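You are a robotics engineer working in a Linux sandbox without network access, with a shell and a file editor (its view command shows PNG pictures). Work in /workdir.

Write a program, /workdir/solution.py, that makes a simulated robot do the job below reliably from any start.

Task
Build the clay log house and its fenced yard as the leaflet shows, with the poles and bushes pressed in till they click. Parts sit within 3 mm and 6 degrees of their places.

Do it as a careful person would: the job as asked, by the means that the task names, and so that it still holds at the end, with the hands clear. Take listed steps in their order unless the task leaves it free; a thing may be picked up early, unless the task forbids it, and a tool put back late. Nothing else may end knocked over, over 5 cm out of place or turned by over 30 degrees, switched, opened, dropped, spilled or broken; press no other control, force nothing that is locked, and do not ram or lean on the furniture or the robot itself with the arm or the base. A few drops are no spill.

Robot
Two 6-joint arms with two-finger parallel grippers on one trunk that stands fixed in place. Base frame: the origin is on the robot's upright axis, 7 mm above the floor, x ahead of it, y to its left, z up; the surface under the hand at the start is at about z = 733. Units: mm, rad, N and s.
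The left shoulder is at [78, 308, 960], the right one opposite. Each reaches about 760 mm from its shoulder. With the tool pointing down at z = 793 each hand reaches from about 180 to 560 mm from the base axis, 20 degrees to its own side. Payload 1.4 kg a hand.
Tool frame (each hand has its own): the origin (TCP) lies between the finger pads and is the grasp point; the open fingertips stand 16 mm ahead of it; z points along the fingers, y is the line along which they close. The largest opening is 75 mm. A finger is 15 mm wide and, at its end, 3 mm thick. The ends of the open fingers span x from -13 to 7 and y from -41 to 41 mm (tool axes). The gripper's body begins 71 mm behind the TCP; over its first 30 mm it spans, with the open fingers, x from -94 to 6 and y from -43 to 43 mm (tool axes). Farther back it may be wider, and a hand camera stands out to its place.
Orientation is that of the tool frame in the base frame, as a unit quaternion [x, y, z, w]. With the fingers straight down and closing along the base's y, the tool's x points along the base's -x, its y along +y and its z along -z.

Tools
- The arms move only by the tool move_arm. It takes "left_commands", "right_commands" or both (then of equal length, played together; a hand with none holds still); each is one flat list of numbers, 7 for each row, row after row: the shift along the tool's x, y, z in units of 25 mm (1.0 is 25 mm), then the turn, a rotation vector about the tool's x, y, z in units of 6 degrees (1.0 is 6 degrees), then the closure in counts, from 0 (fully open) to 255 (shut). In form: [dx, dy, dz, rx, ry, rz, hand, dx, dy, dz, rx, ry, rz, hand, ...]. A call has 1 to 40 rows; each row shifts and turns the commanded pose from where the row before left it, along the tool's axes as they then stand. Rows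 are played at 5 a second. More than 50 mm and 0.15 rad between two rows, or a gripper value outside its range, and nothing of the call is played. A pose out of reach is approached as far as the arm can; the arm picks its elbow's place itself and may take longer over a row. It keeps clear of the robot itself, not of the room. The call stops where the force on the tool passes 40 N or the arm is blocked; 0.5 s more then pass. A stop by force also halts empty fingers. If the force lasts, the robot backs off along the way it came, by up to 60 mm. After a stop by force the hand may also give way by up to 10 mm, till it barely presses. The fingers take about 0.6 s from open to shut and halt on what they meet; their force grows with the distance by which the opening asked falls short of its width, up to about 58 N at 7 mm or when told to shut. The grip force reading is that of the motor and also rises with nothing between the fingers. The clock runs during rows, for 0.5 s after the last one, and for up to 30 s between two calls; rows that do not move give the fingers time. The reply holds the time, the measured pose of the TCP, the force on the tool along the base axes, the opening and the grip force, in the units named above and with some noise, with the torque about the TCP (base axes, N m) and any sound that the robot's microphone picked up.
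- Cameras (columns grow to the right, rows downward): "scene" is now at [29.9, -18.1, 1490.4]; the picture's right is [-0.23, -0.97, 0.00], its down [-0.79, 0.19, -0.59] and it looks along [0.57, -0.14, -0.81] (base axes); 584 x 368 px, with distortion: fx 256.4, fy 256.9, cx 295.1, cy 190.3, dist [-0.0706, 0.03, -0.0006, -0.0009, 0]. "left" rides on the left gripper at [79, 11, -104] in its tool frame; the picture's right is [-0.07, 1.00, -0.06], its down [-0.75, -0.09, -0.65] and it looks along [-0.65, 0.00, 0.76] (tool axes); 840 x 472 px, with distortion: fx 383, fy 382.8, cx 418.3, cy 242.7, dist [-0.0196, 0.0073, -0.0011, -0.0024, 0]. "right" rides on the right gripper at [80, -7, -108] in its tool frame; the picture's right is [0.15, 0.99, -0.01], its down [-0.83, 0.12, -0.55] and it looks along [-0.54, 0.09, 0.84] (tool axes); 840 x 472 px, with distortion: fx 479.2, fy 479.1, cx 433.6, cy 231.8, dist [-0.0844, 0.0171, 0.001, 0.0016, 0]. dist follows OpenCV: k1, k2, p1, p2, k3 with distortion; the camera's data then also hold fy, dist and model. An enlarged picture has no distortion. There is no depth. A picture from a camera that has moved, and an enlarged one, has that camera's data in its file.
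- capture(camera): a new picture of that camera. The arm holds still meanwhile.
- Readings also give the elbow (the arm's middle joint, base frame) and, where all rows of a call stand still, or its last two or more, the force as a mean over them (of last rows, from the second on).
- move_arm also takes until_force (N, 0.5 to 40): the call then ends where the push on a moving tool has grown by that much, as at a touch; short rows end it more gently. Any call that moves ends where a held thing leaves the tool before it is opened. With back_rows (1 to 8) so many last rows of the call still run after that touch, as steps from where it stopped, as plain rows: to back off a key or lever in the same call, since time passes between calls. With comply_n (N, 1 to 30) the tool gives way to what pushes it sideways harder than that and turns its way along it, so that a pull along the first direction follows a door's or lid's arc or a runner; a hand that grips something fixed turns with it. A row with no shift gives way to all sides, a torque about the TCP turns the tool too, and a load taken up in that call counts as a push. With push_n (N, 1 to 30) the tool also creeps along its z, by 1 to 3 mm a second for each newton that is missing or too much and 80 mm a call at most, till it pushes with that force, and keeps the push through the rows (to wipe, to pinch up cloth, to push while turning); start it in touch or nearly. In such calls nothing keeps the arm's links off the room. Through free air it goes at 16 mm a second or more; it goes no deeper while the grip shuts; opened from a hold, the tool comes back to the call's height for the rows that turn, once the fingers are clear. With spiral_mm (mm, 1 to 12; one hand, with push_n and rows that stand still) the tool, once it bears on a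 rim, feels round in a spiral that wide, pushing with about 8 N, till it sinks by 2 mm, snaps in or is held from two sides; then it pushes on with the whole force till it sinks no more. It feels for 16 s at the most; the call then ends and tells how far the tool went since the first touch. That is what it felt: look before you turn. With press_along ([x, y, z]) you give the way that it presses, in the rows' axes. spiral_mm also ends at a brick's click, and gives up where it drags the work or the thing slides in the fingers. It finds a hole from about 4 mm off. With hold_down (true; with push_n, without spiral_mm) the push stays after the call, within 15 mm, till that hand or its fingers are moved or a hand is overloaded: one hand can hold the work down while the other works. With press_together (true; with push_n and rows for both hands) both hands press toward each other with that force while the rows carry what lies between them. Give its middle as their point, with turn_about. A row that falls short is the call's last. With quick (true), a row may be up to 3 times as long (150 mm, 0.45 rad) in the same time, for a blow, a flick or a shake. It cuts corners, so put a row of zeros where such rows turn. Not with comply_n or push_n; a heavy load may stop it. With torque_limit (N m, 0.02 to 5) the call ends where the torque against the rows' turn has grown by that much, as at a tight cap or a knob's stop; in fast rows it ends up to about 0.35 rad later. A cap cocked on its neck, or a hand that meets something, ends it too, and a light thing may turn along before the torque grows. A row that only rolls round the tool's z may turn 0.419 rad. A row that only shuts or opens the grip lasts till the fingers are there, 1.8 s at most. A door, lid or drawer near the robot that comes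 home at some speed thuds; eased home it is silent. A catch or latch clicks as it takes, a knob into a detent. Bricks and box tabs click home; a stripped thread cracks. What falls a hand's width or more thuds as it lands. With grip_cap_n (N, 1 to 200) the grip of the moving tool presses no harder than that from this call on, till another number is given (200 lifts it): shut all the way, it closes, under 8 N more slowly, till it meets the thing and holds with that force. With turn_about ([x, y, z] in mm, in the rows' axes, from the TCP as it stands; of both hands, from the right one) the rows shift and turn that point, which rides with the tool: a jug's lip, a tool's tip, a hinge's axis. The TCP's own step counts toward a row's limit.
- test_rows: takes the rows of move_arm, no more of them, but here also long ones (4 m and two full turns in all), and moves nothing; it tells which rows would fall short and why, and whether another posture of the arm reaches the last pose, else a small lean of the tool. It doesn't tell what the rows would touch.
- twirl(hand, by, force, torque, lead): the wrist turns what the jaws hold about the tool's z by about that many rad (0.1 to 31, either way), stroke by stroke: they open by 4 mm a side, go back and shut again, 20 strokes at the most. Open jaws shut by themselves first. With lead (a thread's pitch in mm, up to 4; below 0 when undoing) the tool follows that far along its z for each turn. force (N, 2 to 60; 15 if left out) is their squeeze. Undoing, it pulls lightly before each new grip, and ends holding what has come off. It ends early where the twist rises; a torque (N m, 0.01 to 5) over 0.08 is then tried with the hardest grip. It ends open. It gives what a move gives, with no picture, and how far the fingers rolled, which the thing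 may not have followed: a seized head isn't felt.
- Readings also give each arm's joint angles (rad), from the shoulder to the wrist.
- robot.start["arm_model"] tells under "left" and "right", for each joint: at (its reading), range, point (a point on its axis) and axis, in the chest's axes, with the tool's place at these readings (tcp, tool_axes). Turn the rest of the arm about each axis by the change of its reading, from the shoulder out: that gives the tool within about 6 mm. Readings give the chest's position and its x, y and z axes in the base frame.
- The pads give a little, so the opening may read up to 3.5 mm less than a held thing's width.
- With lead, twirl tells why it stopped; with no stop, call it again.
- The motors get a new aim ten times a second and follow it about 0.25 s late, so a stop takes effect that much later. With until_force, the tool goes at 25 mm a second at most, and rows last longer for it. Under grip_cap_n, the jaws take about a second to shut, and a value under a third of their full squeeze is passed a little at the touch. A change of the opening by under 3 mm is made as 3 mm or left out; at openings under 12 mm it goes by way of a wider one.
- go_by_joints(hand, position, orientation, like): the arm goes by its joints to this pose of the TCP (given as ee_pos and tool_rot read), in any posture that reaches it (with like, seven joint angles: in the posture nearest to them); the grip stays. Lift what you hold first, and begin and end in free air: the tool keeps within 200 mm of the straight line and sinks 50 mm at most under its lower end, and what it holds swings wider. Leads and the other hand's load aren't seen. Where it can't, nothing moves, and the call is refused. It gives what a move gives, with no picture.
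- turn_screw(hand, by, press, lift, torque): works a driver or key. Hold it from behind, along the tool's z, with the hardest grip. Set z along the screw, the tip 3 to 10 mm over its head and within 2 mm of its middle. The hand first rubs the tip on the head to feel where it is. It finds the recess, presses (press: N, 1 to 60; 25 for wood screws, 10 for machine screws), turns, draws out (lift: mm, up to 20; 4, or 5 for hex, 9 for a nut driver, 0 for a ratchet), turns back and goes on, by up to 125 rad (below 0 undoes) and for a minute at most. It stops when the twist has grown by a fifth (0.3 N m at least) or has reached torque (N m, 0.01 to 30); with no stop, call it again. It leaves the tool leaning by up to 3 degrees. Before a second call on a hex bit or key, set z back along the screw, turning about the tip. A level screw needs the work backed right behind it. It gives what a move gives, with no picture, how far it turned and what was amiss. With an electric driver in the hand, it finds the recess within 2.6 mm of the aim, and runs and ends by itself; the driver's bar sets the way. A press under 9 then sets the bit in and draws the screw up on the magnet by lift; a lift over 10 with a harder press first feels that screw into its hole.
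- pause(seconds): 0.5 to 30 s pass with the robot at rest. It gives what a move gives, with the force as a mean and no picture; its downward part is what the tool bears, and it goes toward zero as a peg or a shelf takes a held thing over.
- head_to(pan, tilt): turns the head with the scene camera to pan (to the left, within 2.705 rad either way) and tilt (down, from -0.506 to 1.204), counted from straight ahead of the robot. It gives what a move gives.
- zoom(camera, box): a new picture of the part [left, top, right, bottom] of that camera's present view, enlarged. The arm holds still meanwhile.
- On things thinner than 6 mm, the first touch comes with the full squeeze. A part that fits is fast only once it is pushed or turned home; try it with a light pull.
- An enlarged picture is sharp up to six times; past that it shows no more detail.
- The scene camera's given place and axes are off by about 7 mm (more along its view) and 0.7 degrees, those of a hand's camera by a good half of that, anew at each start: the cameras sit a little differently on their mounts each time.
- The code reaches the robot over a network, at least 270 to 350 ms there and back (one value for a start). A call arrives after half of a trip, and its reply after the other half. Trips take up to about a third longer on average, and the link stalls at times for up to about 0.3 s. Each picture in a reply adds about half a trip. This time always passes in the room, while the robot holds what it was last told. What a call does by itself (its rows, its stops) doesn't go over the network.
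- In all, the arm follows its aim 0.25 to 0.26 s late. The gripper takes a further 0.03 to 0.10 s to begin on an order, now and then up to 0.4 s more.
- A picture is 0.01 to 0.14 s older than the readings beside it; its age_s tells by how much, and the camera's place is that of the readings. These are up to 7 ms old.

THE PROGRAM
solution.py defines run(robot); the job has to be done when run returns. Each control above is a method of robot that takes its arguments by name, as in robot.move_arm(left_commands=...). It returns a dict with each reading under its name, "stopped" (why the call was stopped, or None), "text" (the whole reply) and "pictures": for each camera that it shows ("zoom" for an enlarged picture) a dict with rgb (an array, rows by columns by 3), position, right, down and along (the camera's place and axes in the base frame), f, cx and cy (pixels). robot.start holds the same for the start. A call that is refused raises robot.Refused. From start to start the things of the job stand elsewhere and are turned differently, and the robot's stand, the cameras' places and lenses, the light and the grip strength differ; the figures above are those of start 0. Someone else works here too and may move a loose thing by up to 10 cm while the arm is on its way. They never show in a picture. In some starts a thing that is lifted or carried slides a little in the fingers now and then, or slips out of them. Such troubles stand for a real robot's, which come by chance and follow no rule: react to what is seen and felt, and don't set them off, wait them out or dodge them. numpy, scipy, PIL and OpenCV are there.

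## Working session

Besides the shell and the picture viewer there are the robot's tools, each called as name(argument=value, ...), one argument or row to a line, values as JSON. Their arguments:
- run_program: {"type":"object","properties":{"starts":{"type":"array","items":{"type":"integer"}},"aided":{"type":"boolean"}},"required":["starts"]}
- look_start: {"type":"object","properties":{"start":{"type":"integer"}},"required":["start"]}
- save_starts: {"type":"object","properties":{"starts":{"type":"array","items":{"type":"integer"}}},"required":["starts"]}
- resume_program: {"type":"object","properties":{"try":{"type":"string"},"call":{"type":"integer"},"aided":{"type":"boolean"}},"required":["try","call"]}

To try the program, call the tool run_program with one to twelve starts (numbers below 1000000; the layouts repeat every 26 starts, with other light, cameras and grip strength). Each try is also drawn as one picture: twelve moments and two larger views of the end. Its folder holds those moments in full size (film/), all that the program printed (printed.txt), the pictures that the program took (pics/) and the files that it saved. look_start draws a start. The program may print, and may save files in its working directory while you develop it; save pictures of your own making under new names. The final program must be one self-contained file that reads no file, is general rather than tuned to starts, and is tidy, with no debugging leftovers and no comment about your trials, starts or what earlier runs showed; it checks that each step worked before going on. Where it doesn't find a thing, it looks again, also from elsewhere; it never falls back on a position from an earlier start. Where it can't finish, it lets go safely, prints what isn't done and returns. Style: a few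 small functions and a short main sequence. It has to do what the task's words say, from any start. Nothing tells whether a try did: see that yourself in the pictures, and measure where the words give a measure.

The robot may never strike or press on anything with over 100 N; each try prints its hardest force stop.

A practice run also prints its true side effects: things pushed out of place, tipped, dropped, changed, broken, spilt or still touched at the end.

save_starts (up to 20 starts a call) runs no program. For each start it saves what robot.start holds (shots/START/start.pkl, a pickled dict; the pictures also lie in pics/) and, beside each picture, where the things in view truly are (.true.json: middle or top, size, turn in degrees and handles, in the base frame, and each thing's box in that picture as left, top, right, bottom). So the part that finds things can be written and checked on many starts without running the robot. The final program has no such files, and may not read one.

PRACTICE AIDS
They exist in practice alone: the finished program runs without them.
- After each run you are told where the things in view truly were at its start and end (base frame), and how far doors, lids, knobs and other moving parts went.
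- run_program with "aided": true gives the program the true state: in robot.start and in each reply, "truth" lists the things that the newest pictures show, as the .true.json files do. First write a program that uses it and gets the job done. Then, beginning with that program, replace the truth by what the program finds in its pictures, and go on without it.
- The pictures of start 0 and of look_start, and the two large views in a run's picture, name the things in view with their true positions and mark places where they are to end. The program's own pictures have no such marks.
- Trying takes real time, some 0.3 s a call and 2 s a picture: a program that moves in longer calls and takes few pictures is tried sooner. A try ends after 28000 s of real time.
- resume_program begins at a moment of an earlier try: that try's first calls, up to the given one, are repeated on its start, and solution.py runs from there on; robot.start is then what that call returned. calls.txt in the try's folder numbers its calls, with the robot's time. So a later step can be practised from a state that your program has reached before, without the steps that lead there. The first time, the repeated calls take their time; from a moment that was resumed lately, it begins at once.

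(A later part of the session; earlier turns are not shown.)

```bash
cd /workdir && cat src/f_survey.py
```

```text
# ---------------------------------------------------------------- what lies on the table

def colour_doubt(view, thing, floor):
    """How far the colours within a thing's outline are from what they should be."""
    def area(pieces):
        return view.mask([np.maximum(apply(thing.pose, piece), (-np.inf, -np.inf, floor)) for piece in pieces])

    covered, doubts = view.cover.copy(), []
    for stuff, pieces in reversed(SHAPES[thing.kind].items()):
        colours = view.colours[cv2.erode(area(pieces), np.ones((3, 3))) > covered]
        covered |= area(pieces)
        if len(colours) < 100 * view.scale(thing.pose[:3, 3]) ** 2:
            continue
        tone, (greenest, reddest) = np.median(colours, 0), np.percentile(colours[:, 0], (3, 97))
        beside = TONES[stuff][0] if view.grass is None else (tone - view.grass)[::2]
        doubts.append(norm(beside - np.clip(beside, *TONES[stuff])))
        if stuff == 'roses' or thing.kind == 'window wall':
            doubts.append(max(0, 0.6 - (reddest - greenest)))
        elif stuff == 'clay':
            doubts.append(max(0, (norm(colours - tone, axis=1) > 0.25).mean() - 0.08, tone[0] - greenest - 0.45))
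        if thing.kind == 'doorway wall':
            gap = view.colours[area(logs(-11, 11, 0, 1, 2)) > cv2.dilate(covered, np.ones((3, 3)))]
            doubts.append(0.5 * max(0, (norm(gap - tone, axis=1) < 0.2).sum() / (len(gap) + 10) - 0.4))
    return sum(doubts or [1])


def verge_doubt(views, pose):
    """How far a roof half lacks the moss on its ridge and on the verge at its x, where that should show best."""
    def redness(view, pieces):
        values = view.colours[view.mask([apply(pose, piece) for piece in pieces]) > view.cover][:, 0]
        return values.mean() if len(values) else np.nan

    (ridge, *verges), contrasts = roof_moss(), [-1]
    for view in views:
        eye = unit(apply(inv(pose), view.pose[:3, 3]))
        shown = [verge for verge in verges if eye @ (0, 0.6 * np.sign(verge[0, 1]), 0.8) > 0.25]
        bare, mossy = ([verge * (-1, 1, 1) for verge in shown], shown) if shown else (roof_slopes(), [ridge])
        contrasts.append(redness(view, bare) - redness(view, mossy))
    return max(0, 0.1 - np.nanmax(contrasts))


def rated(views, kind, guess, spread, floor=0):
    """How well a part suits the pictures near a guess, in outline and colours, and the part as fitted."""
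    score, pose = fit(views, kind, guess, spread, floor)
    thing = Thing(kind, pose)
    facing = max(views, key=lambda view: abs(unit(apply(inv(pose), view.pose[:3, 3]))[1]))
    doubt = colour_doubt(facing, thing, floor) + (verge_doubt(views, pose) if kind == 'roof half' else 0)
    return score / (1 + (doubt / 0.15) ** 2), thing


def paper_and_cloth(plan):
    """Marks what is as white as the leaflet, or blue, with the print between."""
    far = plan.rgb[:230, 400:1200, 2]
    white = np.median(plan.colours[:230, 400:1200][far >= np.percentile(far, 85)], 0)
    pale = (plan.colours[..., 0] < white[0] + 0.06) & (plan.colours[..., 1] > white[1] - 0.1) & (plan.cover == 0)
    pale = cv2.morphologyEx(pale.astype(np.uint8), cv2.MORPH_OPEN, np.ones((7, 7)))
    return cv2.dilate(cv2.morphologyEx(pale, cv2.MORPH_CLOSE, np.ones((81, 81))), np.ones((9, 9)))


def table_top(plan):
    """Marks the table, as far as it has the colour that it has round the boards."""
    colours, away = blur(plan.colours, 3), cv2.distanceTransform(1 - plan.cover, cv2.DIST_L2, 3)
    alike = (norm(colours - np.median(colours[abs(away - 40) < 30], 0), axis=2) < 0.09) & (away < 280)
    alike = cv2.morphologyEx(alike.astype(np.uint8), cv2.MORPH_OPEN, np.ones((15, 15))) | (away < 30)
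    labels = cv2.connectedComponents(alike)[1]
    corners = cv2.convexHull(np.argwhere(labels == np.median(labels[away == 0]))[:, ::-1].astype(np.int32))
    return cv2.fillConvexPoly(np.zeros_like(plan.cover), corners, 1)


def find_room_wall(plan, height):
    """The wall that rises at the table's left edge."""
    ahead, across = np.mgrid[-200:200:8, 370:800:2]
    best = (0.04, 800, 0)
    for slope in np.arange(-0.4, 0.4, 0.008):
        points = np.dstack([500 + ahead, np.minimum(across + slope * ahead, 795), np.full(ahead.shape, height)])
        strips = sample(plan.colours, plan.project(points))
        steps = np.percentile(norm(strips[:, 3:] - strips[:, :-3], axis=2), 20, axis=0)
        best = max(best, (steps.max(), across[0, steps.argmax() + 1], slope))
    return Thing('room wall', shift(500, best[1], height) @ turn('z', heading((1, best[2]))))


def find_rack(plan, kind, height):
    turns = range(0, 180 if kind == 'wall rack' else 360, 2)
    rough = search(plan, kind, [shift(480, 0, height) @ turn('z', yaw) for yaw in turns], 700, 3)[0][1]
    poses = [rough @ turn('z', flip + yaw / 2) for flip in (0, 180) for yaw in range(-4, 5)]
    return Thing(kind, search(plan, kind, poses, 8)[0][1])


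def rack_near(view, rack):
    """A rack's pose, not far from where it is thought to be, or None."""
    score, pose = search(view, rack.kind, [rack.pose @ turn('z', yaw / 2) for yaw in range(-50, 51)], 50)[0]
    DBG(' rack', score, difference(pose, rack.pose))
    return pose if score > 0.3 else None


def find_seated(plan, racks, wanted):
    """Those of the wanted parts that stand in the racks."""
    options, found = [], []
    for rack in racks:
        for kinds, seat in SEATS[rack.kind]:
            play, spread = (16, (4, 1, 0.5, 4, 0.5, 1)) if kinds == WALLS else (2, (1, 1, 0.5, 1, 1, 1))
            options += [rated([plan], kind, search(plan, kind, [rack.pose @ seat], play)[0][1], spread,
                              rack.pose[2, 3] + RACK_TOP + 1) for kind in set(kinds) & set(wanted)]
    for score, part in best_first(options):
        free = all(norm(part.pose[:3, 3] - other.pose[:3, 3]) > 35 for other in found)
        if score > 0.25 and free and [other.kind for other in found].count(part.kind) < wanted.count(part.kind):
            found.append(part)
    return found


def distinct(options, count):
    """The poses of the best few options that are unlike one another."""
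    kept = []
    for _, pose in best_first(options):
        if len(kept) < count and all(norm(difference(pose, other)) > 22 for other in kept):
            kept.append(pose)
    return kept


def either_way(kind, poses):
    """The poses; for a roof half, whose outline hardly tells, also turned round."""
    return [pose @ turn('z', yaw) for pose in poses for yaw in ((0, 180) if kind == 'roof half' else (0,))]


def find_loose(plan, kind, rests, height):
    """The likeliest place where a part of this kind lies about in one of these poses, with its score."""
    found = []
    for x, y in product(range(250, 740, 160), range(-560, 700, 160)):
        found += search(plan, kind, [shift(x, y, height + 6) @ rest for rest in rests], 85, 2)[:2]
    return best_first(rated([plan], kind, pose, (5, 5, 6, 4, 4, 5)) for pose in either_way(kind, distinct(found, 10)))[0]


class Scene:
    """What is known of the table: the lawn with what is built on it, the racks and the parts that still wait."""

    def __init__(self, head, hands, lawn):
        self.head, self.hands, self.lawn = head, hands, lawn
        self.height = lawn.pose[2, 3] - LAWN_THICKNESS
        self.built, self.racks, self.parts, self.table = [], [], [], 0
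        self.latest, self.phantoms = None, []  # the part last dealt with; finds that a closer look has disproved
        self.margin = 15  # by how many mm things should lie within reach
        self.fixtures = [Thing('table', shift(z=self.height)), Thing('trunk', np.eye(4)), Thing('neck', np.eye(4))]

    @property
    def house(self):
        dowels = [('dowel', shift(*foot)) for foot in DOWELS]
        return [self.lawn] + [Thing(kind, self.lawn.pose @ place) for kind, place in dowels + self.built]

    @property
    def things(self):
        return self.fixtures + self.house + self.racks + self.parts

    @property
    def missing(self):
        known = [kind for kind, _ in self.built] + [part.kind for part in self.parts]
        known += [hand.load.kind for hand in self.hands if hand.load]
        return list((Counter(KIT) - Counter(known)).elements())

    def support(self, points):
        """The height of the table or the board under each point."""
        rises = [thickness * (abs(apply(inv(board.pose), points))[..., :2] < HALVES[board.kind]).all(-1)
                 for board, thickness in zip([self.lawn, *self.racks], (LAWN_THICKNESS, RACK_TOP, RACK_TOP))]
        return self.height + np.max(rises, 0)

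    def riders(self, board):
        return [part for part in self.parts if (abs(apply(inv(board.pose), part.middle))[:2] < HALVES[board.kind]).all()]

    def move(self, board, pose):
        """Notes that a board has gone to another place, with what is on it."""
        change = shift(z=(board.pose - pose)[2, 3]) @ upright(pose) @ inv(board.pose)
        for thing in [*self.riders(board), board]:
            thing.pose = change @ thing.pose

    def track(self, board):
        """Looks where a board is now."""
        for times in (4.5, 3):
            view = self.head.look(board.pose[:3, 3], times)
            view.hide(all_pieces(self.house + self.fixtures[1:2]))
            seen = board.seen_in(view) if board is self.lawn else rack_near(view, board)
            if seen is not None:
                return self.move(board, seen)
        raise Lost(f'the {board.kind} is not in sight')

    def survey(self, kept=()):
        """Finds the boards anew, and the parts except these."""
        self.track(self.lawn)
        self.racks, self.parts = [], list(kept)
        self.read(self.head.plan(self.height))
        SURVEYED(self)

    def read(self, plan):
        self.fixtures[3:] = self.fixtures[3:] or [find_room_wall(plan, self.height)]
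        for kind in SEATS:
            plan.hide(all_pieces(self.house + self.racks))
            self.racks.append(find_rack(plan, kind, self.height))
        plan.hide(all_pieces(self.house + self.racks))
        self.plan, self.paper = plan, paper_and_cloth(plan)
        self.table = self.table | table_top(plan)
        plan.grass = np.median(plan.colours[plan.mask(self.lawn.pieces) > plan.mask(all_pieces(self.house[1:]))], 0)
        self.gather(plan, ['roof half'], self.paper, False)
        self.parts += find_seated(plan, self.racks, self.missing)
        self.gather(plan, STANDING, self.paper, False)
        self.gather(plan, FALLEN, self.paper, True)

    def balanced(self, view):
        """The picture with the lawn's colour, which is carried over from the plan by what both show."""
        points = np.array(list(product(range(200, 750, 6), range(-700, 700, 6), [self.height])))
        own, model = [sample(some.colours, some.project(points)) for some in (view, self.plan)]
        view.grass = self.plan.grass + np.median((own - model)[sample(view.rgb, view.project(points)).any(1)], 0)
        return view

    def gather(self, plan, kinds, ignored, fallen):
        """Looks for the missing parts of these kinds anywhere in a plan, standing or fallen over."""
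        for kind in kinds:
            rests = attitudes(kind, FALLEN[kind], 6) if fallen else [turn('z', yaw) for yaw in STANDING[kind]]
            while True:
                plan.hide(all_pieces(self.house[fallen:] + self.parts + self.phantoms + self.fixtures[1:2]))
                plan.cover |= ignored
                if kind not in self.missing:
                    break
                score, part = find_loose(plan, kind, rests, self.height)
                DBG(' loose', kind, fallen, score, part.middle)
                if score < 0.17:
                    break
                if kind == 'bush':
                    part.pose = shift(*(part.pose @ BALL_MIDDLE)[:3, 3] - (0, 0, 12)) @ BALL_LYING
                points = np.vstack(part.pieces)
                part.pose[:3, 3] = plan.ground(part.pose[:3, 3], part.pose[2, 3] + (self.support(points) - points[:, 2]).max())
                self.parts.append(part)
```

```bash
cd /workdir && cat src/g_plans.py
```

```text
# ---------------------------------------------------------------- keeping clear

FACETS = unit(np.array([(x, y, z) for x, y, z in product((-3, 0, 3), (-3, 0, 3), (-4, 0, 4))
                        if 0 < np.count_nonzero((x, y, z)) < 3], float))


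@lru_cache(None)
def extents(kind):
    return (np.vstack(pieces_of(kind, np.eye(4))) @ FACETS.T).max(0)


@lru_cache(None)
def hand_balls(opening):
    """Middles and radii of balls that fill the fingers, the gripper's body and the camera."""
    balls = [(-44, 0, -140, 45), (*CAMERA, 30), (35, 0, -125, 25), *product((-62, -26), (-32, 32), [-100], [36])]
    for z, side in product((14.5, 11, 7, 2, -4, -11, -19, -28, -38, -50), (-1, 1)):
        radius, back = np.interp(z, (-60, 16), (12.5, 1.5)), np.interp(z, (-60, -32, 16), (-94, -50, -6))
        balls += [(x, side * (opening / 2 + radius), z, radius) for x in np.linspace(back + radius, 7 - radius, 5)]
    return np.array(balls)


def arm_balls(arm, angles, opening):
    balls, links = hand_balls(round(opening)), arm.links(angles)
    limbs = np.linspace(links[:-1], links[1:], 5)[1:].reshape(-1, 3)
    return np.vstack([np.c_[apply(arm.forward(angles), balls[:, :3]), balls[:, 3]], np.insert(limbs, 3, 45, 1)])


def hand_pieces(tool, width):
    """The fingers and the gripper's body, for hiding in pictures."""
    finger = np.vstack([block((back, 7), (0, thick), (z,)) for back, thick, z in ((-7, 3, 16), (-50, 17, -32))])
    root = np.vstack([finger[4:], block((-94, 7), (0, 28), (-60, -75))])
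    jaws = [(piece + (0, width / 2 + 0.5, 0)) * (1, side, 1) for piece in (finger, root) for side in (-1, 1)]
    return [apply(tool, piece) for piece in (*jaws, block((-94, 6), (-45, 45), (-71, -110)))]


def screens(thing, others, eye):
    """What of the other things may stand between a thing and an eye."""
    corners, eye, found = np.vstack(pieces_of(thing.kind, np.eye(4))), apply(inv(thing.pose), eye), []
    for piece, axis in product(all_pieces(others), np.vstack([np.eye(3), -np.eye(3)])):
        piece, level = apply(inv(thing.pose), piece), (corners @ axis).max()
        if eye @ axis > level and (piece @ axis).max() > level:
            found.append(apply(thing.pose, piece + np.outer((level - piece @ axis).clip(0), axis)))
    return found


def gap_between(balls, others):
    return (norm(balls[:, None, :3] - others[:, :3], axis=2) - balls[:, 3:] - others[:, 3]).min(1)


class Obstacles:
    """Things, each wrapped in a few planes; their sides may be taken to give by some mm."""

    def __init__(self, things, left_out=None, give=0):
        self.planes = np.array([np.c_[FACETS, give * (FACETS[:, 2] < 1) - extents(thing.kind)] @ inv(thing.pose)
                                for thing in things if thing is not left_out])

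    def gaps(self, points):
        return (self.planes @ np.insert(points, 3, 1, 1).T).max(1).min(0)

    def clearance(self, balls):
        """The least gap to any ball; the large ones have to keep farther off."""
        return (self.gaps(balls[:, :3]) - 1.25 * balls[:, 3]).min()

    def bear(self, part):
        """Whether a part touches something without being sunk in it."""
        return bool(self.gaps(np.vstack(part.pieces)).min() < 7 and (self.gaps(part.points + (0, 0, 4)) < -1).mean() < 0.3)


# ---------------------------------------------------------------- choosing grips

GRIPS = {  # thickness, height of the fingertips, and their places along the part
    'lower side wall': (11, 18, (0, -15, 15)), 'window wall': (11, 10, (0, -15, 15)), 'gable': (11, 38, (0, -14, 14)),
    'plain end wall': (11, 19, (0, -20, 20)), 'doorway wall': (11, 19, (-21, 21)), 'door': (6, 9, (0,)),
    'short fence': (6.4, 9, (0,)), 'long fence': (6.4, 6, (-11, 11)), 'pole': (12, 36, (0,)), 'dowel': (4, 22, (0,)),
    'beam': (10, 1.5, (0, -10, 10)), 'roof half': (12, 49.5, (0, -10, 10)), 'bush': (22, 12, (0,))}
ALONG, UPWARD = turn('z', 90), turn('x', 90)
PINCHES = {  # more places for the fingers, to lift a part that has fallen over and to pass it on; they close along y
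    'lower side wall': [(spot @ UPWARD, 36) for spot in pair(17, 0, 18)],
    'window wall': [(spot @ UPWARD, 27) for spot in pair(17, 0, 13.5)],
    **dict.fromkeys(('plain end wall', 'doorway wall'), [(spot @ UPWARD, 36) for spot in pair(24, 0, 18)]),
    'gable': [(shift(z=31) @ UPWARD, 62), *((spot, 11) for spot in pair(28, 0, 18))],
    'door': [(shift(z=-3) @ ALONG, 20), (shift(z=19) @ ALONG, 20), (shift(z=9) @ UPWARD, 34)],
    'short fence': [(shift(z=12) @ ALONG, 47), *((spot @ UPWARD, 39) for spot in pair(19, 0, 11.5))],
    'long fence': [(spot @ UPWARD, width) for x, z, width in ((36, 11.5, 39), (12, 15.5, 24)) for spot in pair(x, 0, z)],
    'pole': [(shift(z=z), 12) for z in (9, 26)],
    'beam': [(spot, 10) for spot in pair(28, 0, 5)],
    'roof half': [(spot, width) for side in (-1, 1) for middle in [shift(0, side * 36, 21) @ turn('x', -side * 37)]
                  for spot, width in ((middle @ ALONG, 50), (middle @ UPWARD, 5))],
    'bush': [(BALL_MIDDLE @ turn('z', yaw), 22) for yaw in range(0, 180, 30)]}
ROUND = ('pole', 'bush', 'dowel')
PITCHES = (-30, -20, -10, 0, 10, 20, 30, 38, 46, 53)


class Grip:
    """The tool's pose in a part's frame, the width that it holds, and how much less sure it is than the best."""

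    def __init__(self, pose, width, cost, spare=16):
        self.pose, self.width, self.opening, self.cost = pose, width, min(width + spare, 75), cost


def fingers_at(spot, yaw, pitch, beyond=0):
    """The tool's pose when it comes from above at this yaw and pitch, with the fingertips so far beyond a spot."""
    return spot @ turn('z', yaw) @ turn('y', -pitch) @ DOWN @ shift(z=beyond - 16)


def backed(tool, distance):
    """The pose from which the fingers come to this one: from above if they slide in that way, or else from behind."""
    return shift(z=distance) @ tool if abs(tool[2, 1]) < 0.2 and tool[2, 2] < -0.5 else tool @ shift(z=-distance)


Hold = namedtuple('Hold', 'cost arm grip part pose')  # an arm with a grip on a part that is in this pose


@lru_cache(None)
def grips_for(kind):
    width, height, offsets = GRIPS[kind]
    if kind == 'bush':
        return [Grip(fingers_at(inv(BALL_LYING) @ shift(z=height), yaw, pitch, 4.5), width, 0)
                for yaw in range(0, 360, 15) for pitch in PITCHES]
    grips = [Grip(fingers_at(turn('z', yaw) @ shift(offset, 0, height + abs(pitch) / 12), 0, pitch), width, rank)
             for yaw in range(0, 360, 30 if kind in ROUND else 180) for pitch in PITCHES
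             for rank, offset in enumerate(offsets)]
    if kind == 'roof half':
        grips += [Grip(fingers_at(shift(0, y, 42 - 0.75 * abs(y)), yaw, pitch), 50, 8 + abs(y) / 10)
                  for y, yaw, pitch in product((-30, 0, 30), (-90, 90), PITCHES)]
    return grips


@lru_cache(None)
def any_grips(kind):
    """The grips and the pinches, each also with the fingers opened less, for tight places."""
    pinches = [Grip(fingers_at(spot, yaw, pitch, 4.5 - 2.5 * abs(np.sin(np.radians(2 * pitch)))), width, 1)
               for (spot, width), yaw, pitch in product(PINCHES[kind], (0, 180), range(-180, 180, 15))]
    body = np.insert(marks(kind), 3, 2.5, 1)
    grips = grips_for(kind) + [grip for grip in pinches if gap_between(body, finger_balls(grip)).min() > 0]
    return grips + [Grip(grip.pose, grip.width, grip.cost + 5, 6) for grip in grips]


@lru_cache(None)
def finger_balls(grip):
    """The room that a hand takes up on its way to a grip."""
    balls = hand_balls(round(grip.opening))
    return np.vstack([np.c_[apply(grip.pose @ shift(z=-back), balls[:, :3]), balls[:, 3]] for back in (0, 40)])


def turns_of(kind, pose):
    """The poses that come to the same as this one."""
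    return [pose @ turn('z', yaw) for yaw in range(0, 360, 30 if kind in ROUND else 360 if kind == 'roof half' else 180)]


def awkwardness(arm, tool, opening, obstacles, leaning=22):
    """How hard it is to come down to a pose; infinite where it cannot be done."""
    poses, (pitch, lean) = [tool, backed(tool, 50)], np.degrees(np.arcsin(-tool[2, :2].clip(-1, 1)))
    slack = arm.slack(poses[0]) if abs(lean) < leaning and tool[2, 2] < -0.5 else -1
    if slack < 0 or arm.slack(poses[1]) < 0:
        return np.inf
    balls = np.vstack([arm_balls(arm, arm.inverse(pose), opening) for pose in poses])
    clearance = obstacles.clearance(balls + (0, 0, 4, 0))
    if clearance < 1:
        return np.inf
    return max(0, 25 - slack) / 5 + max(0, 5 - clearance) + ((pitch - 8) / 25) ** 2 + abs(lean) / 5


def cheapest_first(options):
    return sorted((option for option in options if option[0] < np.inf), key=lambda option: option[0])


def all_holds(arms, part, grips=grips_for):
    return [Hold(grip.cost, arm, grip, part, part.pose) for arm in arms for grip in grips(part.kind)]


def carried(holds, poses, obstacles, leaning=22):
    """Those of the holds that also work with the part in one of these poses, the easiest first."""
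    found = []
    for hold in holds:
        costs = [awkwardness(hold.arm, pose @ hold.grip.pose, hold.grip.opening, obstacles, leaning) for pose in poses]
        found.append(hold._replace(cost=hold.cost + min(costs), pose=poses[np.argmin(costs)]))
    return cheapest_first(found)


def takings(arms, things, part, grips=grips_for, give=0):
    """The holds by which a part can be lifted from where it is."""
    obstacles = Obstacles(things, part, give)
    if obstacles.gaps(np.vstack([part.points + (0, 0, height) for height in (16, 30, 45)])).min() < -3:
        return []
    return carried(all_holds(arms, part, grips), [part.pose], obstacles, 22 if part.kind in ROUND else 50)


def moves(arms, things, parts, targets):
    """The ways to take one of the parts to one of the targets, the easiest first."""
    return cheapest_first(chain(*(carried(takings(arms, things, part), targets, Obstacles(things, part))
                                  for part in parts)))


MEETINGS = np.array([shift(x, y, 970) @ turn('z', yaw) @ turn('x', roll)
                     for roll, x, y, yaw in product((0, -35, 35), (430, 340), (0, -130, 130), range(0, 360, 15))])


@lru_cache(None)
def meeting_slacks(arm, grip):
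    return np.array([min(arm.slack(tool), arm.slack(backed(tool, 50)), 40) if tool[2, 2] < 0.3 and tool[0, 2] > -0.5 else 0
                     for tool in MEETINGS @ grip.pose])


def meeting(holds, obstacles):
    """A pose of the part in which two hands can have these holds on it at once, or None."""
    def apart(balls):
        return gap_between(*(some * (1, 1, 1, 1.2) for some in balls)).min() > 3

    if apart(finger_balls(hold.grip) for hold in holds):
        slacks = np.minimum(*(meeting_slacks(hold.arm, hold.grip) for hold in holds))
        for _, pose in best_first(zip(slacks[slacks > 15], MEETINGS[slacks > 15]))[:9:4]:
            balls = [np.vstack([arm_balls(arm, arm.inverse(backed(pose @ grip.pose, back)), opening)
                                for back, opening in ((0, grip.opening), (25, grip.opening), (50, 75))])
                     for _, arm, grip, *_ in holds]
            if apart(balls) and obstacles.clearance(np.vstack(balls)) > 10:
                return pose
    return None


def passings(holds, onward, obstacles):
    """Ways to pass a part from one of the holds to an onward one, the easiest first; that one has the meeting's pose."""
    for hold, other in sorted(product(holds, onward), key=lambda two: two[0].cost + two[1].cost):
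        if hold.arm is not other.arm and (pose := meeting((hold, other), obstacles)) is not None:
            yield hold, other._replace(pose=pose)


def way_across(arms, holds, seats, obstacles):
    """The first passing from hand to hand on a way from one of the holds to a seat, or None. A bush is too small."""
    if not holds or holds[0].part.kind == 'bush':
        return None
    onward = carried(all_holds(arms, holds[0].part), seats, obstacles)
    for passing in passings(holds, onward, obstacles):
        return passing
    between = [hold for hold in all_holds(arms, holds[0].part, any_grips) if hold.cost < 5 and onward]
    return next((two for two in passings(holds[:12], between, obstacles) if any(passings(two[1:], onward, obstacles))), None)


# ---------------------------------------------------------------- choosing places

def footprint(things, ways=((0, 0),), margin=0):
    """The ground that things cover at these shifts and between them."""
    corners = np.vstack(all_pieces(things))[:, :2].astype(np.float32)
    offsets = np.array(ways)[:, None] + margin * FACETS[:, :2]
    return cv2.convexHull((cv2.convexHull(corners) + offsets.reshape(-1, 2)).reshape(-1, 2).astype(np.float32))


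def overlap(ground, other):
    return cv2.intersectConvexConvex(ground, other)[0] > 150


def resting_places(scene, part, lanes, attitude=None):
    """Poses, each with a cost, in which a part lies free on the table or the yard rack, outside these lanes."""
    def corners(ground):
        return scene.plan.project(np.insert(ground[:, 0], 2, scene.height, 1)).round().astype(np.int32)

    free, found = (scene.table > scene.paper).astype(np.uint8), []
    others = [other for other in [scene.lawn, scene.racks[0], *scene.parts] if other is not part]
    for ground in [*lanes, *(footprint([other]) for other in others)]:
        cv2.fillConvexPoly(free, corners(ground), 0)
    cv2.polylines(free, [corners(footprint(scene.racks[1:]))], True, 0, 3)
    room = cv2.distanceTransform(free, cv2.DIST_L2, 3)
    spots = np.array(list(product(range(240, 600, 15), range(-600, 601, 15), [scene.height])))
    if attitude is None:
        attitude = BALL_LYING if part.kind == 'bush' else np.eye(4)
    for yaw in range(0, 360, 30):
        rest = turn('z', yaw) @ attitude
        rooms = sample(room, scene.plan.project(spots[:, None] + apply(rest, marks(part.kind)) * (1, 1, 0))).min(1)
        costs = (45 - rooms).clip(0) / 8 + norm(spots - part.pose[:3, 3], axis=1) / 150
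        found += [(cost, shift(*spot[:2], scene.support(spot)) @ rest) for cost, spot in zip(costs[rooms > 12], spots[rooms > 12])]
    return cheapest_first(found)


def way_to_rest(holds, places, obstacles, onward=None):
    """The easiest way to lay a part down at one of the places, or None; from there one of the onward holds has to work."""
    best = []
    for cost, pose in places:
        if best and cost + holds[0].cost > best[0].cost - 3:
            break
        near = [[hold for hold in group if 170 < norm((pose[:3, 3] - hold.arm.shoulder)[:2]) < 520][:40]
                for group in (holds, onward or [])]
        there = carried(near[0], [pose], obstacles)[:1] if near[1] or not onward else []
        further = carried(near[1], [pose], obstacles) if there and onward else []
        if there and (further or not onward):
            cost += further[0].cost - onward[0].cost if onward else 0
            best = cheapest_first([*best, there[0]._replace(cost=there[0].cost + cost)])
    return best[0] if best else None


def overreach(arm, kind, pose, ways):
    """By how many mm a part is too far off for an arm, roughly, at each of these shifts."""
    sight = pose[:2, 3] + ways - arm.shoulder[:2]
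    lengthwise = 0.7 if kind in ROUND else (unit(sight) @ pose[:2, 0]) ** 2
    return norm(sight, axis=1) - 480 - 75 * lengthwise


def nearer(arms, thing):
    return min(arms, key=lambda arm: norm(thing.pose[:3, 3] - arm.shoulder))


def handy(scene, arm, kind, poses, others, limit):
    """Whether an arm holds a part with ease in one of these poses."""
    obstacles = Obstacles(scene.fixtures + others)
    return any(grip.cost + awkwardness(arm, pose @ grip.pose, grip.opening, obstacles) < limit * 15 / scene.margin
               for grip in grips_for(kind) for pose in poses)


def lawn_ways(scene, arms):
    """Shifts of the lawn, the best first, each with its cost: the arms should reach the places of their parts."""
    ways = np.vstack([(0, 0), list(product(range(310, 450, 10), range(-140, 180, 10))) - scene.lawn.pose[:2, 3]])
    excess, house, fine = [np.full(len(ways), -scene.margin)], scene.house, True
    for kind, place in list(chain(*STEPS))[len(scene.built):]:
        pose = scene.lawn.pose @ place
        source = next((part for part in scene.parts if part.kind == kind == 'bush'), scene.racks[kind not in WALLS])
        excess += [overreach(nearer(arms, source), kind, pose, ways), 255 - pose[0, 3] - ways[:, 0]]
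        fine = fine and handy(scene, nearer(arms, source), kind, turns_of(kind, pose), house, 1.5)
        house.append(Thing(kind, pose))
    return rated_ways(ways, np.max(excess, 0) + scene.margin, fine)


def rack_ways(scene, arms, rack):
    """Shifts of a rack, the best first, each with its cost: its parts should come within reach."""
    ways, arm, parts = np.array(list(product(range(-200, 41, 10), range(-120, 121, 10)))), nearer(arms, rack), scene.riders(rack)
    points = apply(rack.pose @ shift(z=-RACK_TOP), marks('wall rack')) + np.insert(ways, 2, 0, 1)[:, None]
    fouled = (sample(scene.paper | 1 - scene.table, scene.plan.project(points), 1) + (points[..., 0] < 215)).sum(1)
    ways = ways[fouled <= fouled[~ways.any(1)]]
    excess = [overreach(arm, part.kind, part.pose, ways) + scene.margin - 30 for part in parts]
    fine = all(handy(scene, arm, part.kind, [part.pose], [rack], 4) for part in parts)
    return rated_ways(ways, 2 * np.max([np.zeros(len(ways)), *excess], 0), fine)


def rated_ways(ways, excess, fine):
    """A board that is fine where it lies may stay at no cost; very short ways are left out."""
    lengths = norm(ways, axis=1)
    costs = np.where(lengths > 0, excess + lengths / 20 + 8, excess * (not fine))
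    return sorted((cost, tuple(way)) for cost, way in zip(costs, ways) if not 0 < norm(way) < 20)


def arrangement(scene, arms):
    """The shifts that bring the lawn and the racks within reach, in an order in which they do not meet."""
    def swept(board, *ways):
        return cv2.convexHull(np.vstack([grounds[board] + np.float32(way) for way in ways]))

    lawn, best, least = scene.lawn, [], np.inf
    grounds = {board: footprint([board]) for board in (lawn, *scene.racks)}
    options = {rack: rack_ways(scene, arms, rack) for rack in scene.racks}
    for total, way in lawn_ways(scene, arms):
        if total >= least:
            break
        moves = [(lawn, way)]
        for rack in scene.racks:
            for (cost, own), first in product(options[rack], (False, True)):
                beyond = own + 15 * unit(np.array(own))
                if not (any(way) and overlap(swept(lawn, 15 * unit(np.array(way)), way), swept(rack, own if first else (0, 0)))
                        or any(own) and overlap(swept(rack, beyond - own, beyond), swept(lawn, (0, 0) if first else way))):
                    moves.insert(0 if first else len(moves), (rack, own))
                    total += cost
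                    break
        if len(moves) == 3 and total < least:
            best, least = moves, total
    return [(board, np.array(way)) for board, way in best if any(way)]
```

```bash
cd /workdir && cat src/h_hands.py src/i_fitting.py
```

```text
# ---------------------------------------------------------------- moving about, looking and taking

LOW_VIEWS = [*product((260, 320, 400), (25, 35, 50))]  # the camera's distance and dip
HIGH_VIEWS = [*product((220, 280), (45, 60, 75)), (340, 35), (420, 35)]


class Hand(Arm):
    """An arm at work in the scene."""

    def __init__(self, robot, name):
        super().__init__(robot, name)
        self.scene = self.other = self.load = self.grip = None
        self.error = np.eye(4)  # takes the arm's poses to where its camera finds them, beside the lawn

    @property
    def tool(self):
        return self.error @ self.pose

    @property
    def held(self):
        return Thing(self.load.kind, self.tool @ self.load.pose)

    @property
    def hold(self):
        slid = norm(untwist(self.load.pose @ self.grip.pose)) > 7
        return Hold(0, self, Grip(inv(self.load.pose) if slid else self.grip.pose, self.grip.width, 0), self.held, None)

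    def holding(self, pose):
        """The arm's pose that brings the load to this one."""
        return inv(self.error) @ pose @ inv(self.load.pose)

    def bulk(self):
        """The larger balls that fill the arm."""
        balls = arm_balls(self, self.angles, self.width)
        return balls[balls[:, 3] > 7]

    def room(self, angles, obstacles, others):
        """How far the arm and its load would stay from things and from the other arm."""
        balls = arm_balls(self, angles, self.width)
        apart = gap_between(balls[balls[:, 3] > 7], others).min()
        if self.load:
            balls = np.vstack([balls, np.insert(apply(self.forward(angles), self.load.points), 3, 0, 1)])
        return min(obstacles.clearance(balls), apart / 2.5 - 5)

    def route(self, goal):
        """The stops on the lowest clear way to a pose, or None."""
        obstacles, others, routes = Obstacles(self.scene.things), self.other.bulk(), []
        for detour, level in product(([], [self.parked]), self.scene.height + np.array([0, 120, 170, 230, 300, 380])):
            up, over = [[shift(z=level - end[2, 3]) @ end] * int(end[2, 3] < level - 15) for end in (self.pose, goal)]
            stops = [self.inverse(pose) for pose in (self.pose, *up, *detour, *over, goal)]
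            stops = np.clip(stops, JOINT_LOW + 0.06, JOINT_HIGH - 0.06)
            path = np.linspace(stops[:-1], stops[1:], 14, axis=1).reshape(-1, 6)
            rooms = np.array([self.room(angles, obstacles, others) for angles in path])
            ends = [rooms[k] - 3 + 60 * norm(path - path[k], axis=1) for k in (0, -1)]
            lack = max(0, (np.min(ends, 0).clip(max=25) - rooms).max())
            if lack == 0 or rooms.min() > min(0, rooms[0] - 3):
                routes.append((lack + bool(self.load) * max(self.forward(stop)[2, 3] for stop in stops) / 25, stops[1:]))
            if lack == 0:
                break
        return cheapest_first(routes)[0][1] if routes else None

    def travel(self, *goals):
        """Goes to the first of these poses to which there is a way."""
        for goal in goals:
            stops = [] if norm(difference(goal, self.pose)) < 12 else self.route(goal)
            if stops is not None:
                for angles in stops:
                    self.jump(angles)
                return
        raise Stuck(f'the {self.name} arm finds no clear way')

    def park(self):
        self.travel(self.parked)

    def give_way(self):
        if not self.load:
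            self.park()

    def viewpoints(self, thing, earlier, stands):
        """Poses from which the camera sees a thing well, and from another side than these earlier cameras."""
        points, middle, options = thing.points, thing.middle, []
        others = np.vstack([self.other.bulk() - (0, 0, depth, 0) for depth in (0, 50)])
        obstacles, blinds = Obstacles(self.scene.things), Obstacles(self.scene.things, thing)
        fingers = arm_balls(self.other, self.other.angles, self.other.width)
        for (distance, dip), bearing in product(stands, range(-180, 180, 15)):
            pose = self.gazing(middle, distance, bearing, dip)
            if self.slack(pose) > 0 and self.room(self.inverse(pose), obstacles, others) > 25:
                eye = apply(pose, self.mount[:3, 3])
                sights = (points[:, None] + unit(eye - middle) * np.arange(12, distance, 14)[:, None]).reshape(-1, 3)
                gaps = gap_between(np.insert(sights, 3, 3, 1), fingers[fingers[:, 3] > 4])
                free = (np.minimum(blinds.gaps(sights), gaps).reshape(len(points), -1) > 0).all(1)
                alike = np.cos(np.radians([heading(middle - camera[:3, 3]) - bearing for camera in earlier]))
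                options.append((5 * free.mean() - (3 + 0.7 * alike) @ alike ** 4 - distance / 200 - dip / 60
                                - 0.3 * norm(self.inverse(pose) - self.angles), pose))
        return [pose for _, pose in best_first(options)[:8]]

    def face(self, thing, earlier, stands):
        """Goes to a good viewpoint, or as near to one as it can."""
        with suppress(Stuck):
            self.travel(*self.viewpoints(thing, earlier, stands))

    def picture(self, points):
        """A picture that takes in these points."""
        whole = View(None, self.lens, self.pose @ self.mount)
        pixels = whole.project(points).clip(0, 2 * self.lens[:2, 2])
        middle = whole.pose[:3, 3] + 200 * whole.ray((pixels.min(0) + pixels.max(0)) / 2)
        return self.look(middle, (np.ptp(pixels, axis=0) / (3.5, 2) + 1).max() / whole.scale(middle))

    def screened(self, view, thing, left_out=None):
        """The picture with the hands and whatever stands before a thing marked."""
        others = [other for other in self.scene.house[1:] + self.scene.parts if other not in (thing, left_out)]
        view.hide(screens(thing, others + self.scene.fixtures[1:2], view.pose[:3, 3])
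                  + hand_pieces(view.pose @ inv(self.mount), self.width)
                  + hand_pieces(self.other.tool, self.other.width))
        return view

    def close_up(self, part, margin=25):
        return self.screened(self.picture(np.vstack(part.points[:, None] + margin * FACETS)), part)

    def lawn_view(self, thing):
        """A picture of a thing over the lawn, with the camera located by the lawn; None if that fails."""
        lawn = self.scene.lawn
        view = self.picture(np.vstack([*thing.pieces, *lawn.pieces]))
        seen = lawn.seen_in(view)
        DBG(' lawn', self.name, None if seen is None else difference(seen, lawn.pose))
        if seen is None:
            return None
        if norm(difference(seen, lawn.pose)) > 12:
            self.scene.move(lawn, seen)
            raise Lost('the lawn has moved')
        self.error = lawn.pose @ inv(seen)
        view.pose = self.error @ view.pose
        return view

    def examine(self, part, grip):
        """Finds a part's exact pose from two sides, and stays before it."""
        before, self.scene.latest = backed(part.pose @ grip.pose, 50), part
        self.other.give_way()
        self.face(part, [before @ self.mount], HIGH_VIEWS)
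        views = [self.close_up(part)]
        self.travel(before)
        views.append(self.close_up(part))
        spread = np.sqrt(np.square([(6, 6, 2.5), (4, 4, 5)]) @ part.pose[:3, :3] ** 2).ravel()
        score, found = located(views, part, spread, self.scene.support(part.middle) * (part.pose[2, 2] > 0.9))
        if score < 0.2:
            raise Lost(f'the {part.kind} is not where it was')
        part.pose = found.pose

    def seek(self, part):
        """Looks for a part that may have come to lie in any way, under or near its last place; tells if it is found."""
        drop, obstacles = part.middle[2] - self.scene.support(part.middle), Obstacles(self.scene.things, part)
        fallen, views = Thing(part.kind, shift(z=min(20 - drop, 0)) @ part.pose), []
        straight = [shift(z=-depth) @ part.pose for depth in np.arange(0, drop + 1, 20)]
        self.other.give_way()
        for _ in range(3):
            self.face(fallen, [view.pose for view in views], HIGH_VIEWS[3:])
            views.append(self.scene.balanced(self.close_up(fallen, 80)))
            options = [(0, None)]
            for view in views:
                view.hide(all_pieces(thing for thing in self.scene.house[1:] + self.scene.parts if thing is not part))
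            for pose in either_way(part.kind, straight + tumbled(views[-2:], fallen)) if views[1:] else []:
                guess = Thing(part.kind, pose)
                score, found = located([self.screened(view, guess, part) for view in views[-2:]], guess, (5, 5, 5, 8, 8, 8), 0)
                options += [(score, found)] * obstacles.bear(found)
            score, found = best_first(options)[0]
            if views[1:]: SOUGHT(self, views[-2:], part, fallen, score, found)
            if score > 0.28:
                part.pose = levelled(found)
                return True
        return False

    def lower(self, tool, opening):
        """Brings the fingers to a pose."""
        self.other.give_way()
        self.travel(backed(tool, 50))
        self.opening = opening
        self.slide(backed(tool, 28), 8)
        self.settle(backed(tool, 28), (2, 2, 2 - 4 * min(tool[2, 2], 0), 2, 2, 2))
        self.slide(tool, 10)
        self.settle(tool, 1.5)

    def lift(self, goal):
        """Draws straight back to a pose, as far as the arm reaches."""
        with suppress(Stuck):
            self.slide(goal, 10)

    def grasp(self, thing, grip):
        self.lower(thing.pose @ grip.pose, grip.opening)
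        self.set_jaws(0)
        DBG('gripped', difference(self.pose, thing.pose @ grip.pose), self.width)
        if not -3 < self.width - grip.width < 3:
            raise Lost(f'the fingers miss the {thing.kind}')

    def take(self, part, grip, giver=None):
        self.grasp(part, grip)
        slip = untwist(inv(self.pose) @ part.pose @ grip.pose) * (1, 0, 1, 0, 1, 0)
        self.load, self.grip, self.error = Thing(part.kind, twist(slip) @ inv(grip.pose)), grip, np.eye(4)
        self.scene.parts.remove(part)
        if giver:
            giver.let_go()
            giver.park()
        else:
            self.lift(shift(z=60) @ self.pose)

    def lay_down(self, pose):
        self.error = np.eye(4)
        self.travel(self.holding(shift(z=50) @ pose))
        self.slide(self.holding(shift(z=10) @ pose), 10)
        self.settle(self.holding(shift(z=8) @ pose), (3, 3, 4, 2, 2, 3))
        self.slide(self.holding(pose), 4, (0, 0, -3))
        self.scene.parts.append(self.held)
        self.let_go()

    def let_go(self):
        self.load = None
        self.set_jaws(self.width + 14)
        self.lift(backed(self.pose, 50))
        self.set_jaws(75)


def levelled(part):
    """A part's pose; a round one that lies on its side is turned about its axis till its y is level."""
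    return part.pose @ turn('z', heading(-part.pose[2]) if part.kind in ROUND and part.pose[2, 2] < 0.95 else 0)


def crossing(sights, pose, middle, spread):
    """Where the middle of a part is, near a pose, by its poses in several views."""
    weight, pull = np.diag(1 / np.square(spread)), np.zeros(3)
    for view, sight in sights:
        ray = unit(apply(sight, middle) - view.pose[:3, 3]) @ pose[:3, :3]
        across = np.eye(3) - np.outer(ray, ray)
        weight, pull = weight + across, pull + across @ (apply(inv(pose) @ sight, middle) - middle)
    return shift(*apply(pose, middle + np.linalg.solve(weight, pull)) - apply(sight, middle)) @ sight


def tumbled(views, part):
    """Likely poses of a part that lies in any way, some way off."""
    kind, middle, options = part.kind, marks(part.kind).mean(0), []
    rolls = [0] if kind in (*ROUND, 'beam') else range(0, 360 if kind == 'roof half' else 181, 18)
    rests = attitudes(kind, FALLEN[kind], 5) + attitudes(kind, product(range(-90, 91, 18), rolls), 10)
    poses = [shift(*part.middle - apply(rest, middle)) @ rest for rest in rests]
    for found in zip(*(sweep(view, kind, poses, 90, 2.5) for view in views)):
        scores, sights = zip(*found)
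        pose = crossing(zip(views, sights), sights[0], middle, (40, 40, 40))
        misses = [norm(view.project(apply(pose, middle)) - view.project(apply(sight, middle))) / view.scale(part.middle)
                  for view, sight in zip(views, sights)]
        options.append((np.mean(scores) / (1 + (max(misses) / 8) ** 2), pose))
    return distinct(options, 12)


def located(views, part, spread, floor):
    """A part's pose from close pictures, with its score; it is known to about this spread along its own axes."""
    if part.kind == 'bush':
        sights = [bush_in(view, part.pose, spread[0]) for view in views]
        score, pose = best_first((min(score, 0.3), pose) for score, pose in reversed(sights))[0]
        LOCATED(views, part, spread, floor, Thing('bush', pose), score, sights)
        if score or len(views) == 1:
            return score, Thing('bush', pose)
        part = Thing('bush', shift(*(pose @ BALL_MIDDLE)[:3, 3]) @ DOWN @ inv(BALL_MIDDLE))  # no roses show: it lies peg up
    middle, spread = shift(*marks(part.kind).mean(0)), np.array(spread)
    axis = np.eye(6)[3 + spread[3:].argmax()] * spread
    turned = [part.pose @ middle @ twist(share * axis) @ inv(middle) for share in np.linspace(-2, 2, 7)]
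    sights = [search(view, part.kind, turned, 16, 1)[0][1] for view in views]
    guesses = [part.pose] + [crossing(chosen, part.pose, middle[:3, 3], spread[:3])
                             for chosen in [*zip(zip(views, sights)), zip(views, sights)]]
    options = [rated(views, part.kind, guess, spread / 2, floor + 1) for guess in guesses]
    odd = [norm(untwist(inv(part.pose) @ found.pose) / spread) for _, found in options]
    score, found = best_first((score / (1 + (off / 8) ** 2), found) for (score, found), off in zip(options, odd))[0]
    LOCATED(views, part, spread, floor, found, score, options)
    return score, found


# ---------------------------------------------------------------- fitting parts

ENTRIES = {  # heights over the seat: where a part comes between others, where it has to be in line; its leading point
    'lower side wall': (60, 60, (0, 0, 0)), 'window wall': (24, 24, (0, 0, 0)), 'gable': (18, 6, (0, 0, 18)),
    'plain end wall': (33, 33, (0, 0, 27)), 'doorway wall': (33, 33, (0, 0, 27)), 'door': (8, 8, (10, 0, -8)),
    'short fence': (8, 8, (0, 0, -8)), 'long fence': (8, 8, (0, 0, -8)), 'pole': (7, 7, (0, 0, -7)),
    'bush': (7, 7, (0, 0, -7)), 'beam': (7, 6, (0, 0, 0)), 'roof half': (8, 5, (0, 0, 25))}
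CLICKING, SLIDING = ('pole', 'bush'), ('beam', 'roof half')


class Fitting:
    """One hand sets its load into a seat, while the other watches."""

    def __init__(self, hand, seat):
        self.hand, self.seat, self.kind = hand, seat, hand.load.kind
        self.stands = []  # from where the other hand has looked

    def views(self, thing, anew):
        """More and more pictures of a thing: the hand's own, then the other's from one side after another."""
        hand, watcher, views = self.hand, self.hand.other, []
        for number, looker in enumerate((hand, watcher, watcher, watcher)):
            if number > (0 if anew else 1):
                watcher.face(thing(), [hand.pose @ hand.mount, *self.stands[-2:]], LOW_VIEWS)
                self.stands.append(watcher.pose @ watcher.mount)
            view = looker.lawn_view(thing())
            if view:
                views.append(looker.screened(view, thing()))
                if len(views) > 1:
                    yield views

    def sight(self, thing, spread, anew):
        """Where the part is, beside the lawn."""
        options = [(0, None)]
        for views in self.views(thing, anew):
            options.append(located(views, thing(), spread, self.hand.scene.lawn.pose[2, 3]))
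            if options[-1][0] > 0.45:
                break
        score, found = best_first(options)[0]
        if score < 0.2:
            raise Lost(f'the {self.kind} is not made out')
        return found.pose

    def measure(self):
        """Looks how the load lies in the fingers."""
        hand = self.hand
        spread = (3, 3, 4, 4, 4, 0.1) if self.kind in ROUND else (4, 1.5, 4, 1.5, 4, 1.5)
        if self.kind == 'bush':
            bush = Thing('bush', hand.pose @ hand.load.pose)
            bush = located([hand.close_up(bush)], bush, spread, 0)[1]
            hand.load.pose = inv(hand.pose) @ bush.pose
            hand.lawn_view(hand.held)
        else:
            pose = self.sight(lambda: hand.held, spread, True)
            hand.load.pose = inv(hand.tool) @ pose
        if not carried([hand.hold], [self.seat], Obstacles(hand.scene.things)):
            raise Trouble(f'the {self.kind} has slid too far in the fingers')

    @property
    def height(self):
        return (self.hand.held.pose - self.seat)[2, 3]

    def press(self):
        """Pushes the load home; tells whether it got there."""
        hand = self.hand
        if self.height > 12:
            hand.slide(hand.holding(shift(z=10) @ self.seat), 10)
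            if self.height > 20:
                raise Trouble(f'something is in the way of the {self.kind}')
        for force in (10, 18, 26, 33) if self.kind in CLICKING else (5, 10, 15):
            hand.slide(hand.holding(self.seat), 10, (0, 0, -force))
            DBG(' pushed', force, untwist(inv(self.seat) @ hand.held.pose), hand.reply[hand.name + '_wrist_force'], SOUND(hand.reply))
            if 'snap' in hand.reply['text'] if self.kind in CLICKING else self.height < 1.8 - force / 8:
                return True
        return False

    def enter(self):
        """Feels whether the load has found its way in."""
        hand, depth = self.hand, ENTRIES[self.kind][1] - 4.5
        if self.kind == 'door':
            hand.slide(hand.holding(shift(z=5) @ self.seat), 5, 3 * self.seat[:3, 0] - (0, 0, 4))
        if self.height > depth:
            hand.slide(shift(z=-2) @ hand.pose, 5, (0, 0, -7))
            DBG(' probed', untwist(inv(self.seat) @ hand.held.pose), hand.reply[hand.name + '_wrist_force'])
        return self.height < depth

    def insert(self):
        """Comes down onto the seat again and again, each time corrected by how far it missed, till the part is in."""
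        hand, (clear, entry, tip) = self.hand, ENTRIES[self.kind]
        tip = shift(*tip)
        goal = shift(z=entry) @ self.seat @ tip
        if self.kind == 'door':
            goal = goal @ shift(x=-3) @ turn('y', 14)
        hand.travel(hand.holding(shift(z=clear - entry + 30) @ goal @ inv(tip)))
        self.measure()
        aim = shift(z=clear - entry + 5) @ goal
        hand.stroke(hand.holding(aim @ inv(tip)), 16)
        trim = difference(aim, hand.held.pose @ tip)
        DBG(' trim', trim)
        for attempt in range(14):
            spot = shift(*apply(turn('z', 137.5 * attempt), (0.45 * max(0, attempt - 2) ** 0.5, 0, 0))) @ goal
            spot = goal if self.kind in SLIDING else spot
            hand.stroke(hand.holding(nudged(shift(z=-8) @ spot, trim) @ inv(tip)), clear - entry + 24)
            miss = difference(spot, hand.held.pose @ tip)
            DBG(' landed', untwist(inv(goal) @ hand.held.pose @ tip), hand.reply[hand.name + '_wrist_force'])
            in_line = self.kind not in SLIDING or abs(miss[:3] @ goal[:3, 0]) < 0.6 + attempt / 10
            if in_line and norm(miss[:2]) < 4 and self.enter() and self.press():
                return
            trim += miss * (0.7, 0.7, 0, 0, 0, 0.7)
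            hand.slide(shift(z=clear + 12 - self.height) @ hand.pose, 8)
            if attempt % 2:
                self.measure()
        raise Trouble(f'the {self.kind} does not go in')

    def release(self):
        """Lets go, and looks whether the part has stayed in its place, unless it has clicked in."""
        scene = self.hand.scene
        part = scene.latest = Thing(self.kind, self.seat)
        scene.parts.append(part)
        self.hand.let_go()
        for anew in (False, True):
            if self.kind not in CLICKING:
                part.pose = self.sight(lambda: part, (2, 2, 2, 2, 2, 2), anew)
            off = part.middle - Thing(self.kind, self.seat).middle
            if norm(off) < 2.3 and norm(difference(part.pose, self.seat)[3:]) < 5:
                return scene.parts.remove(part)
        raise Trouble(f'the {self.kind} has not stayed in its place')
```

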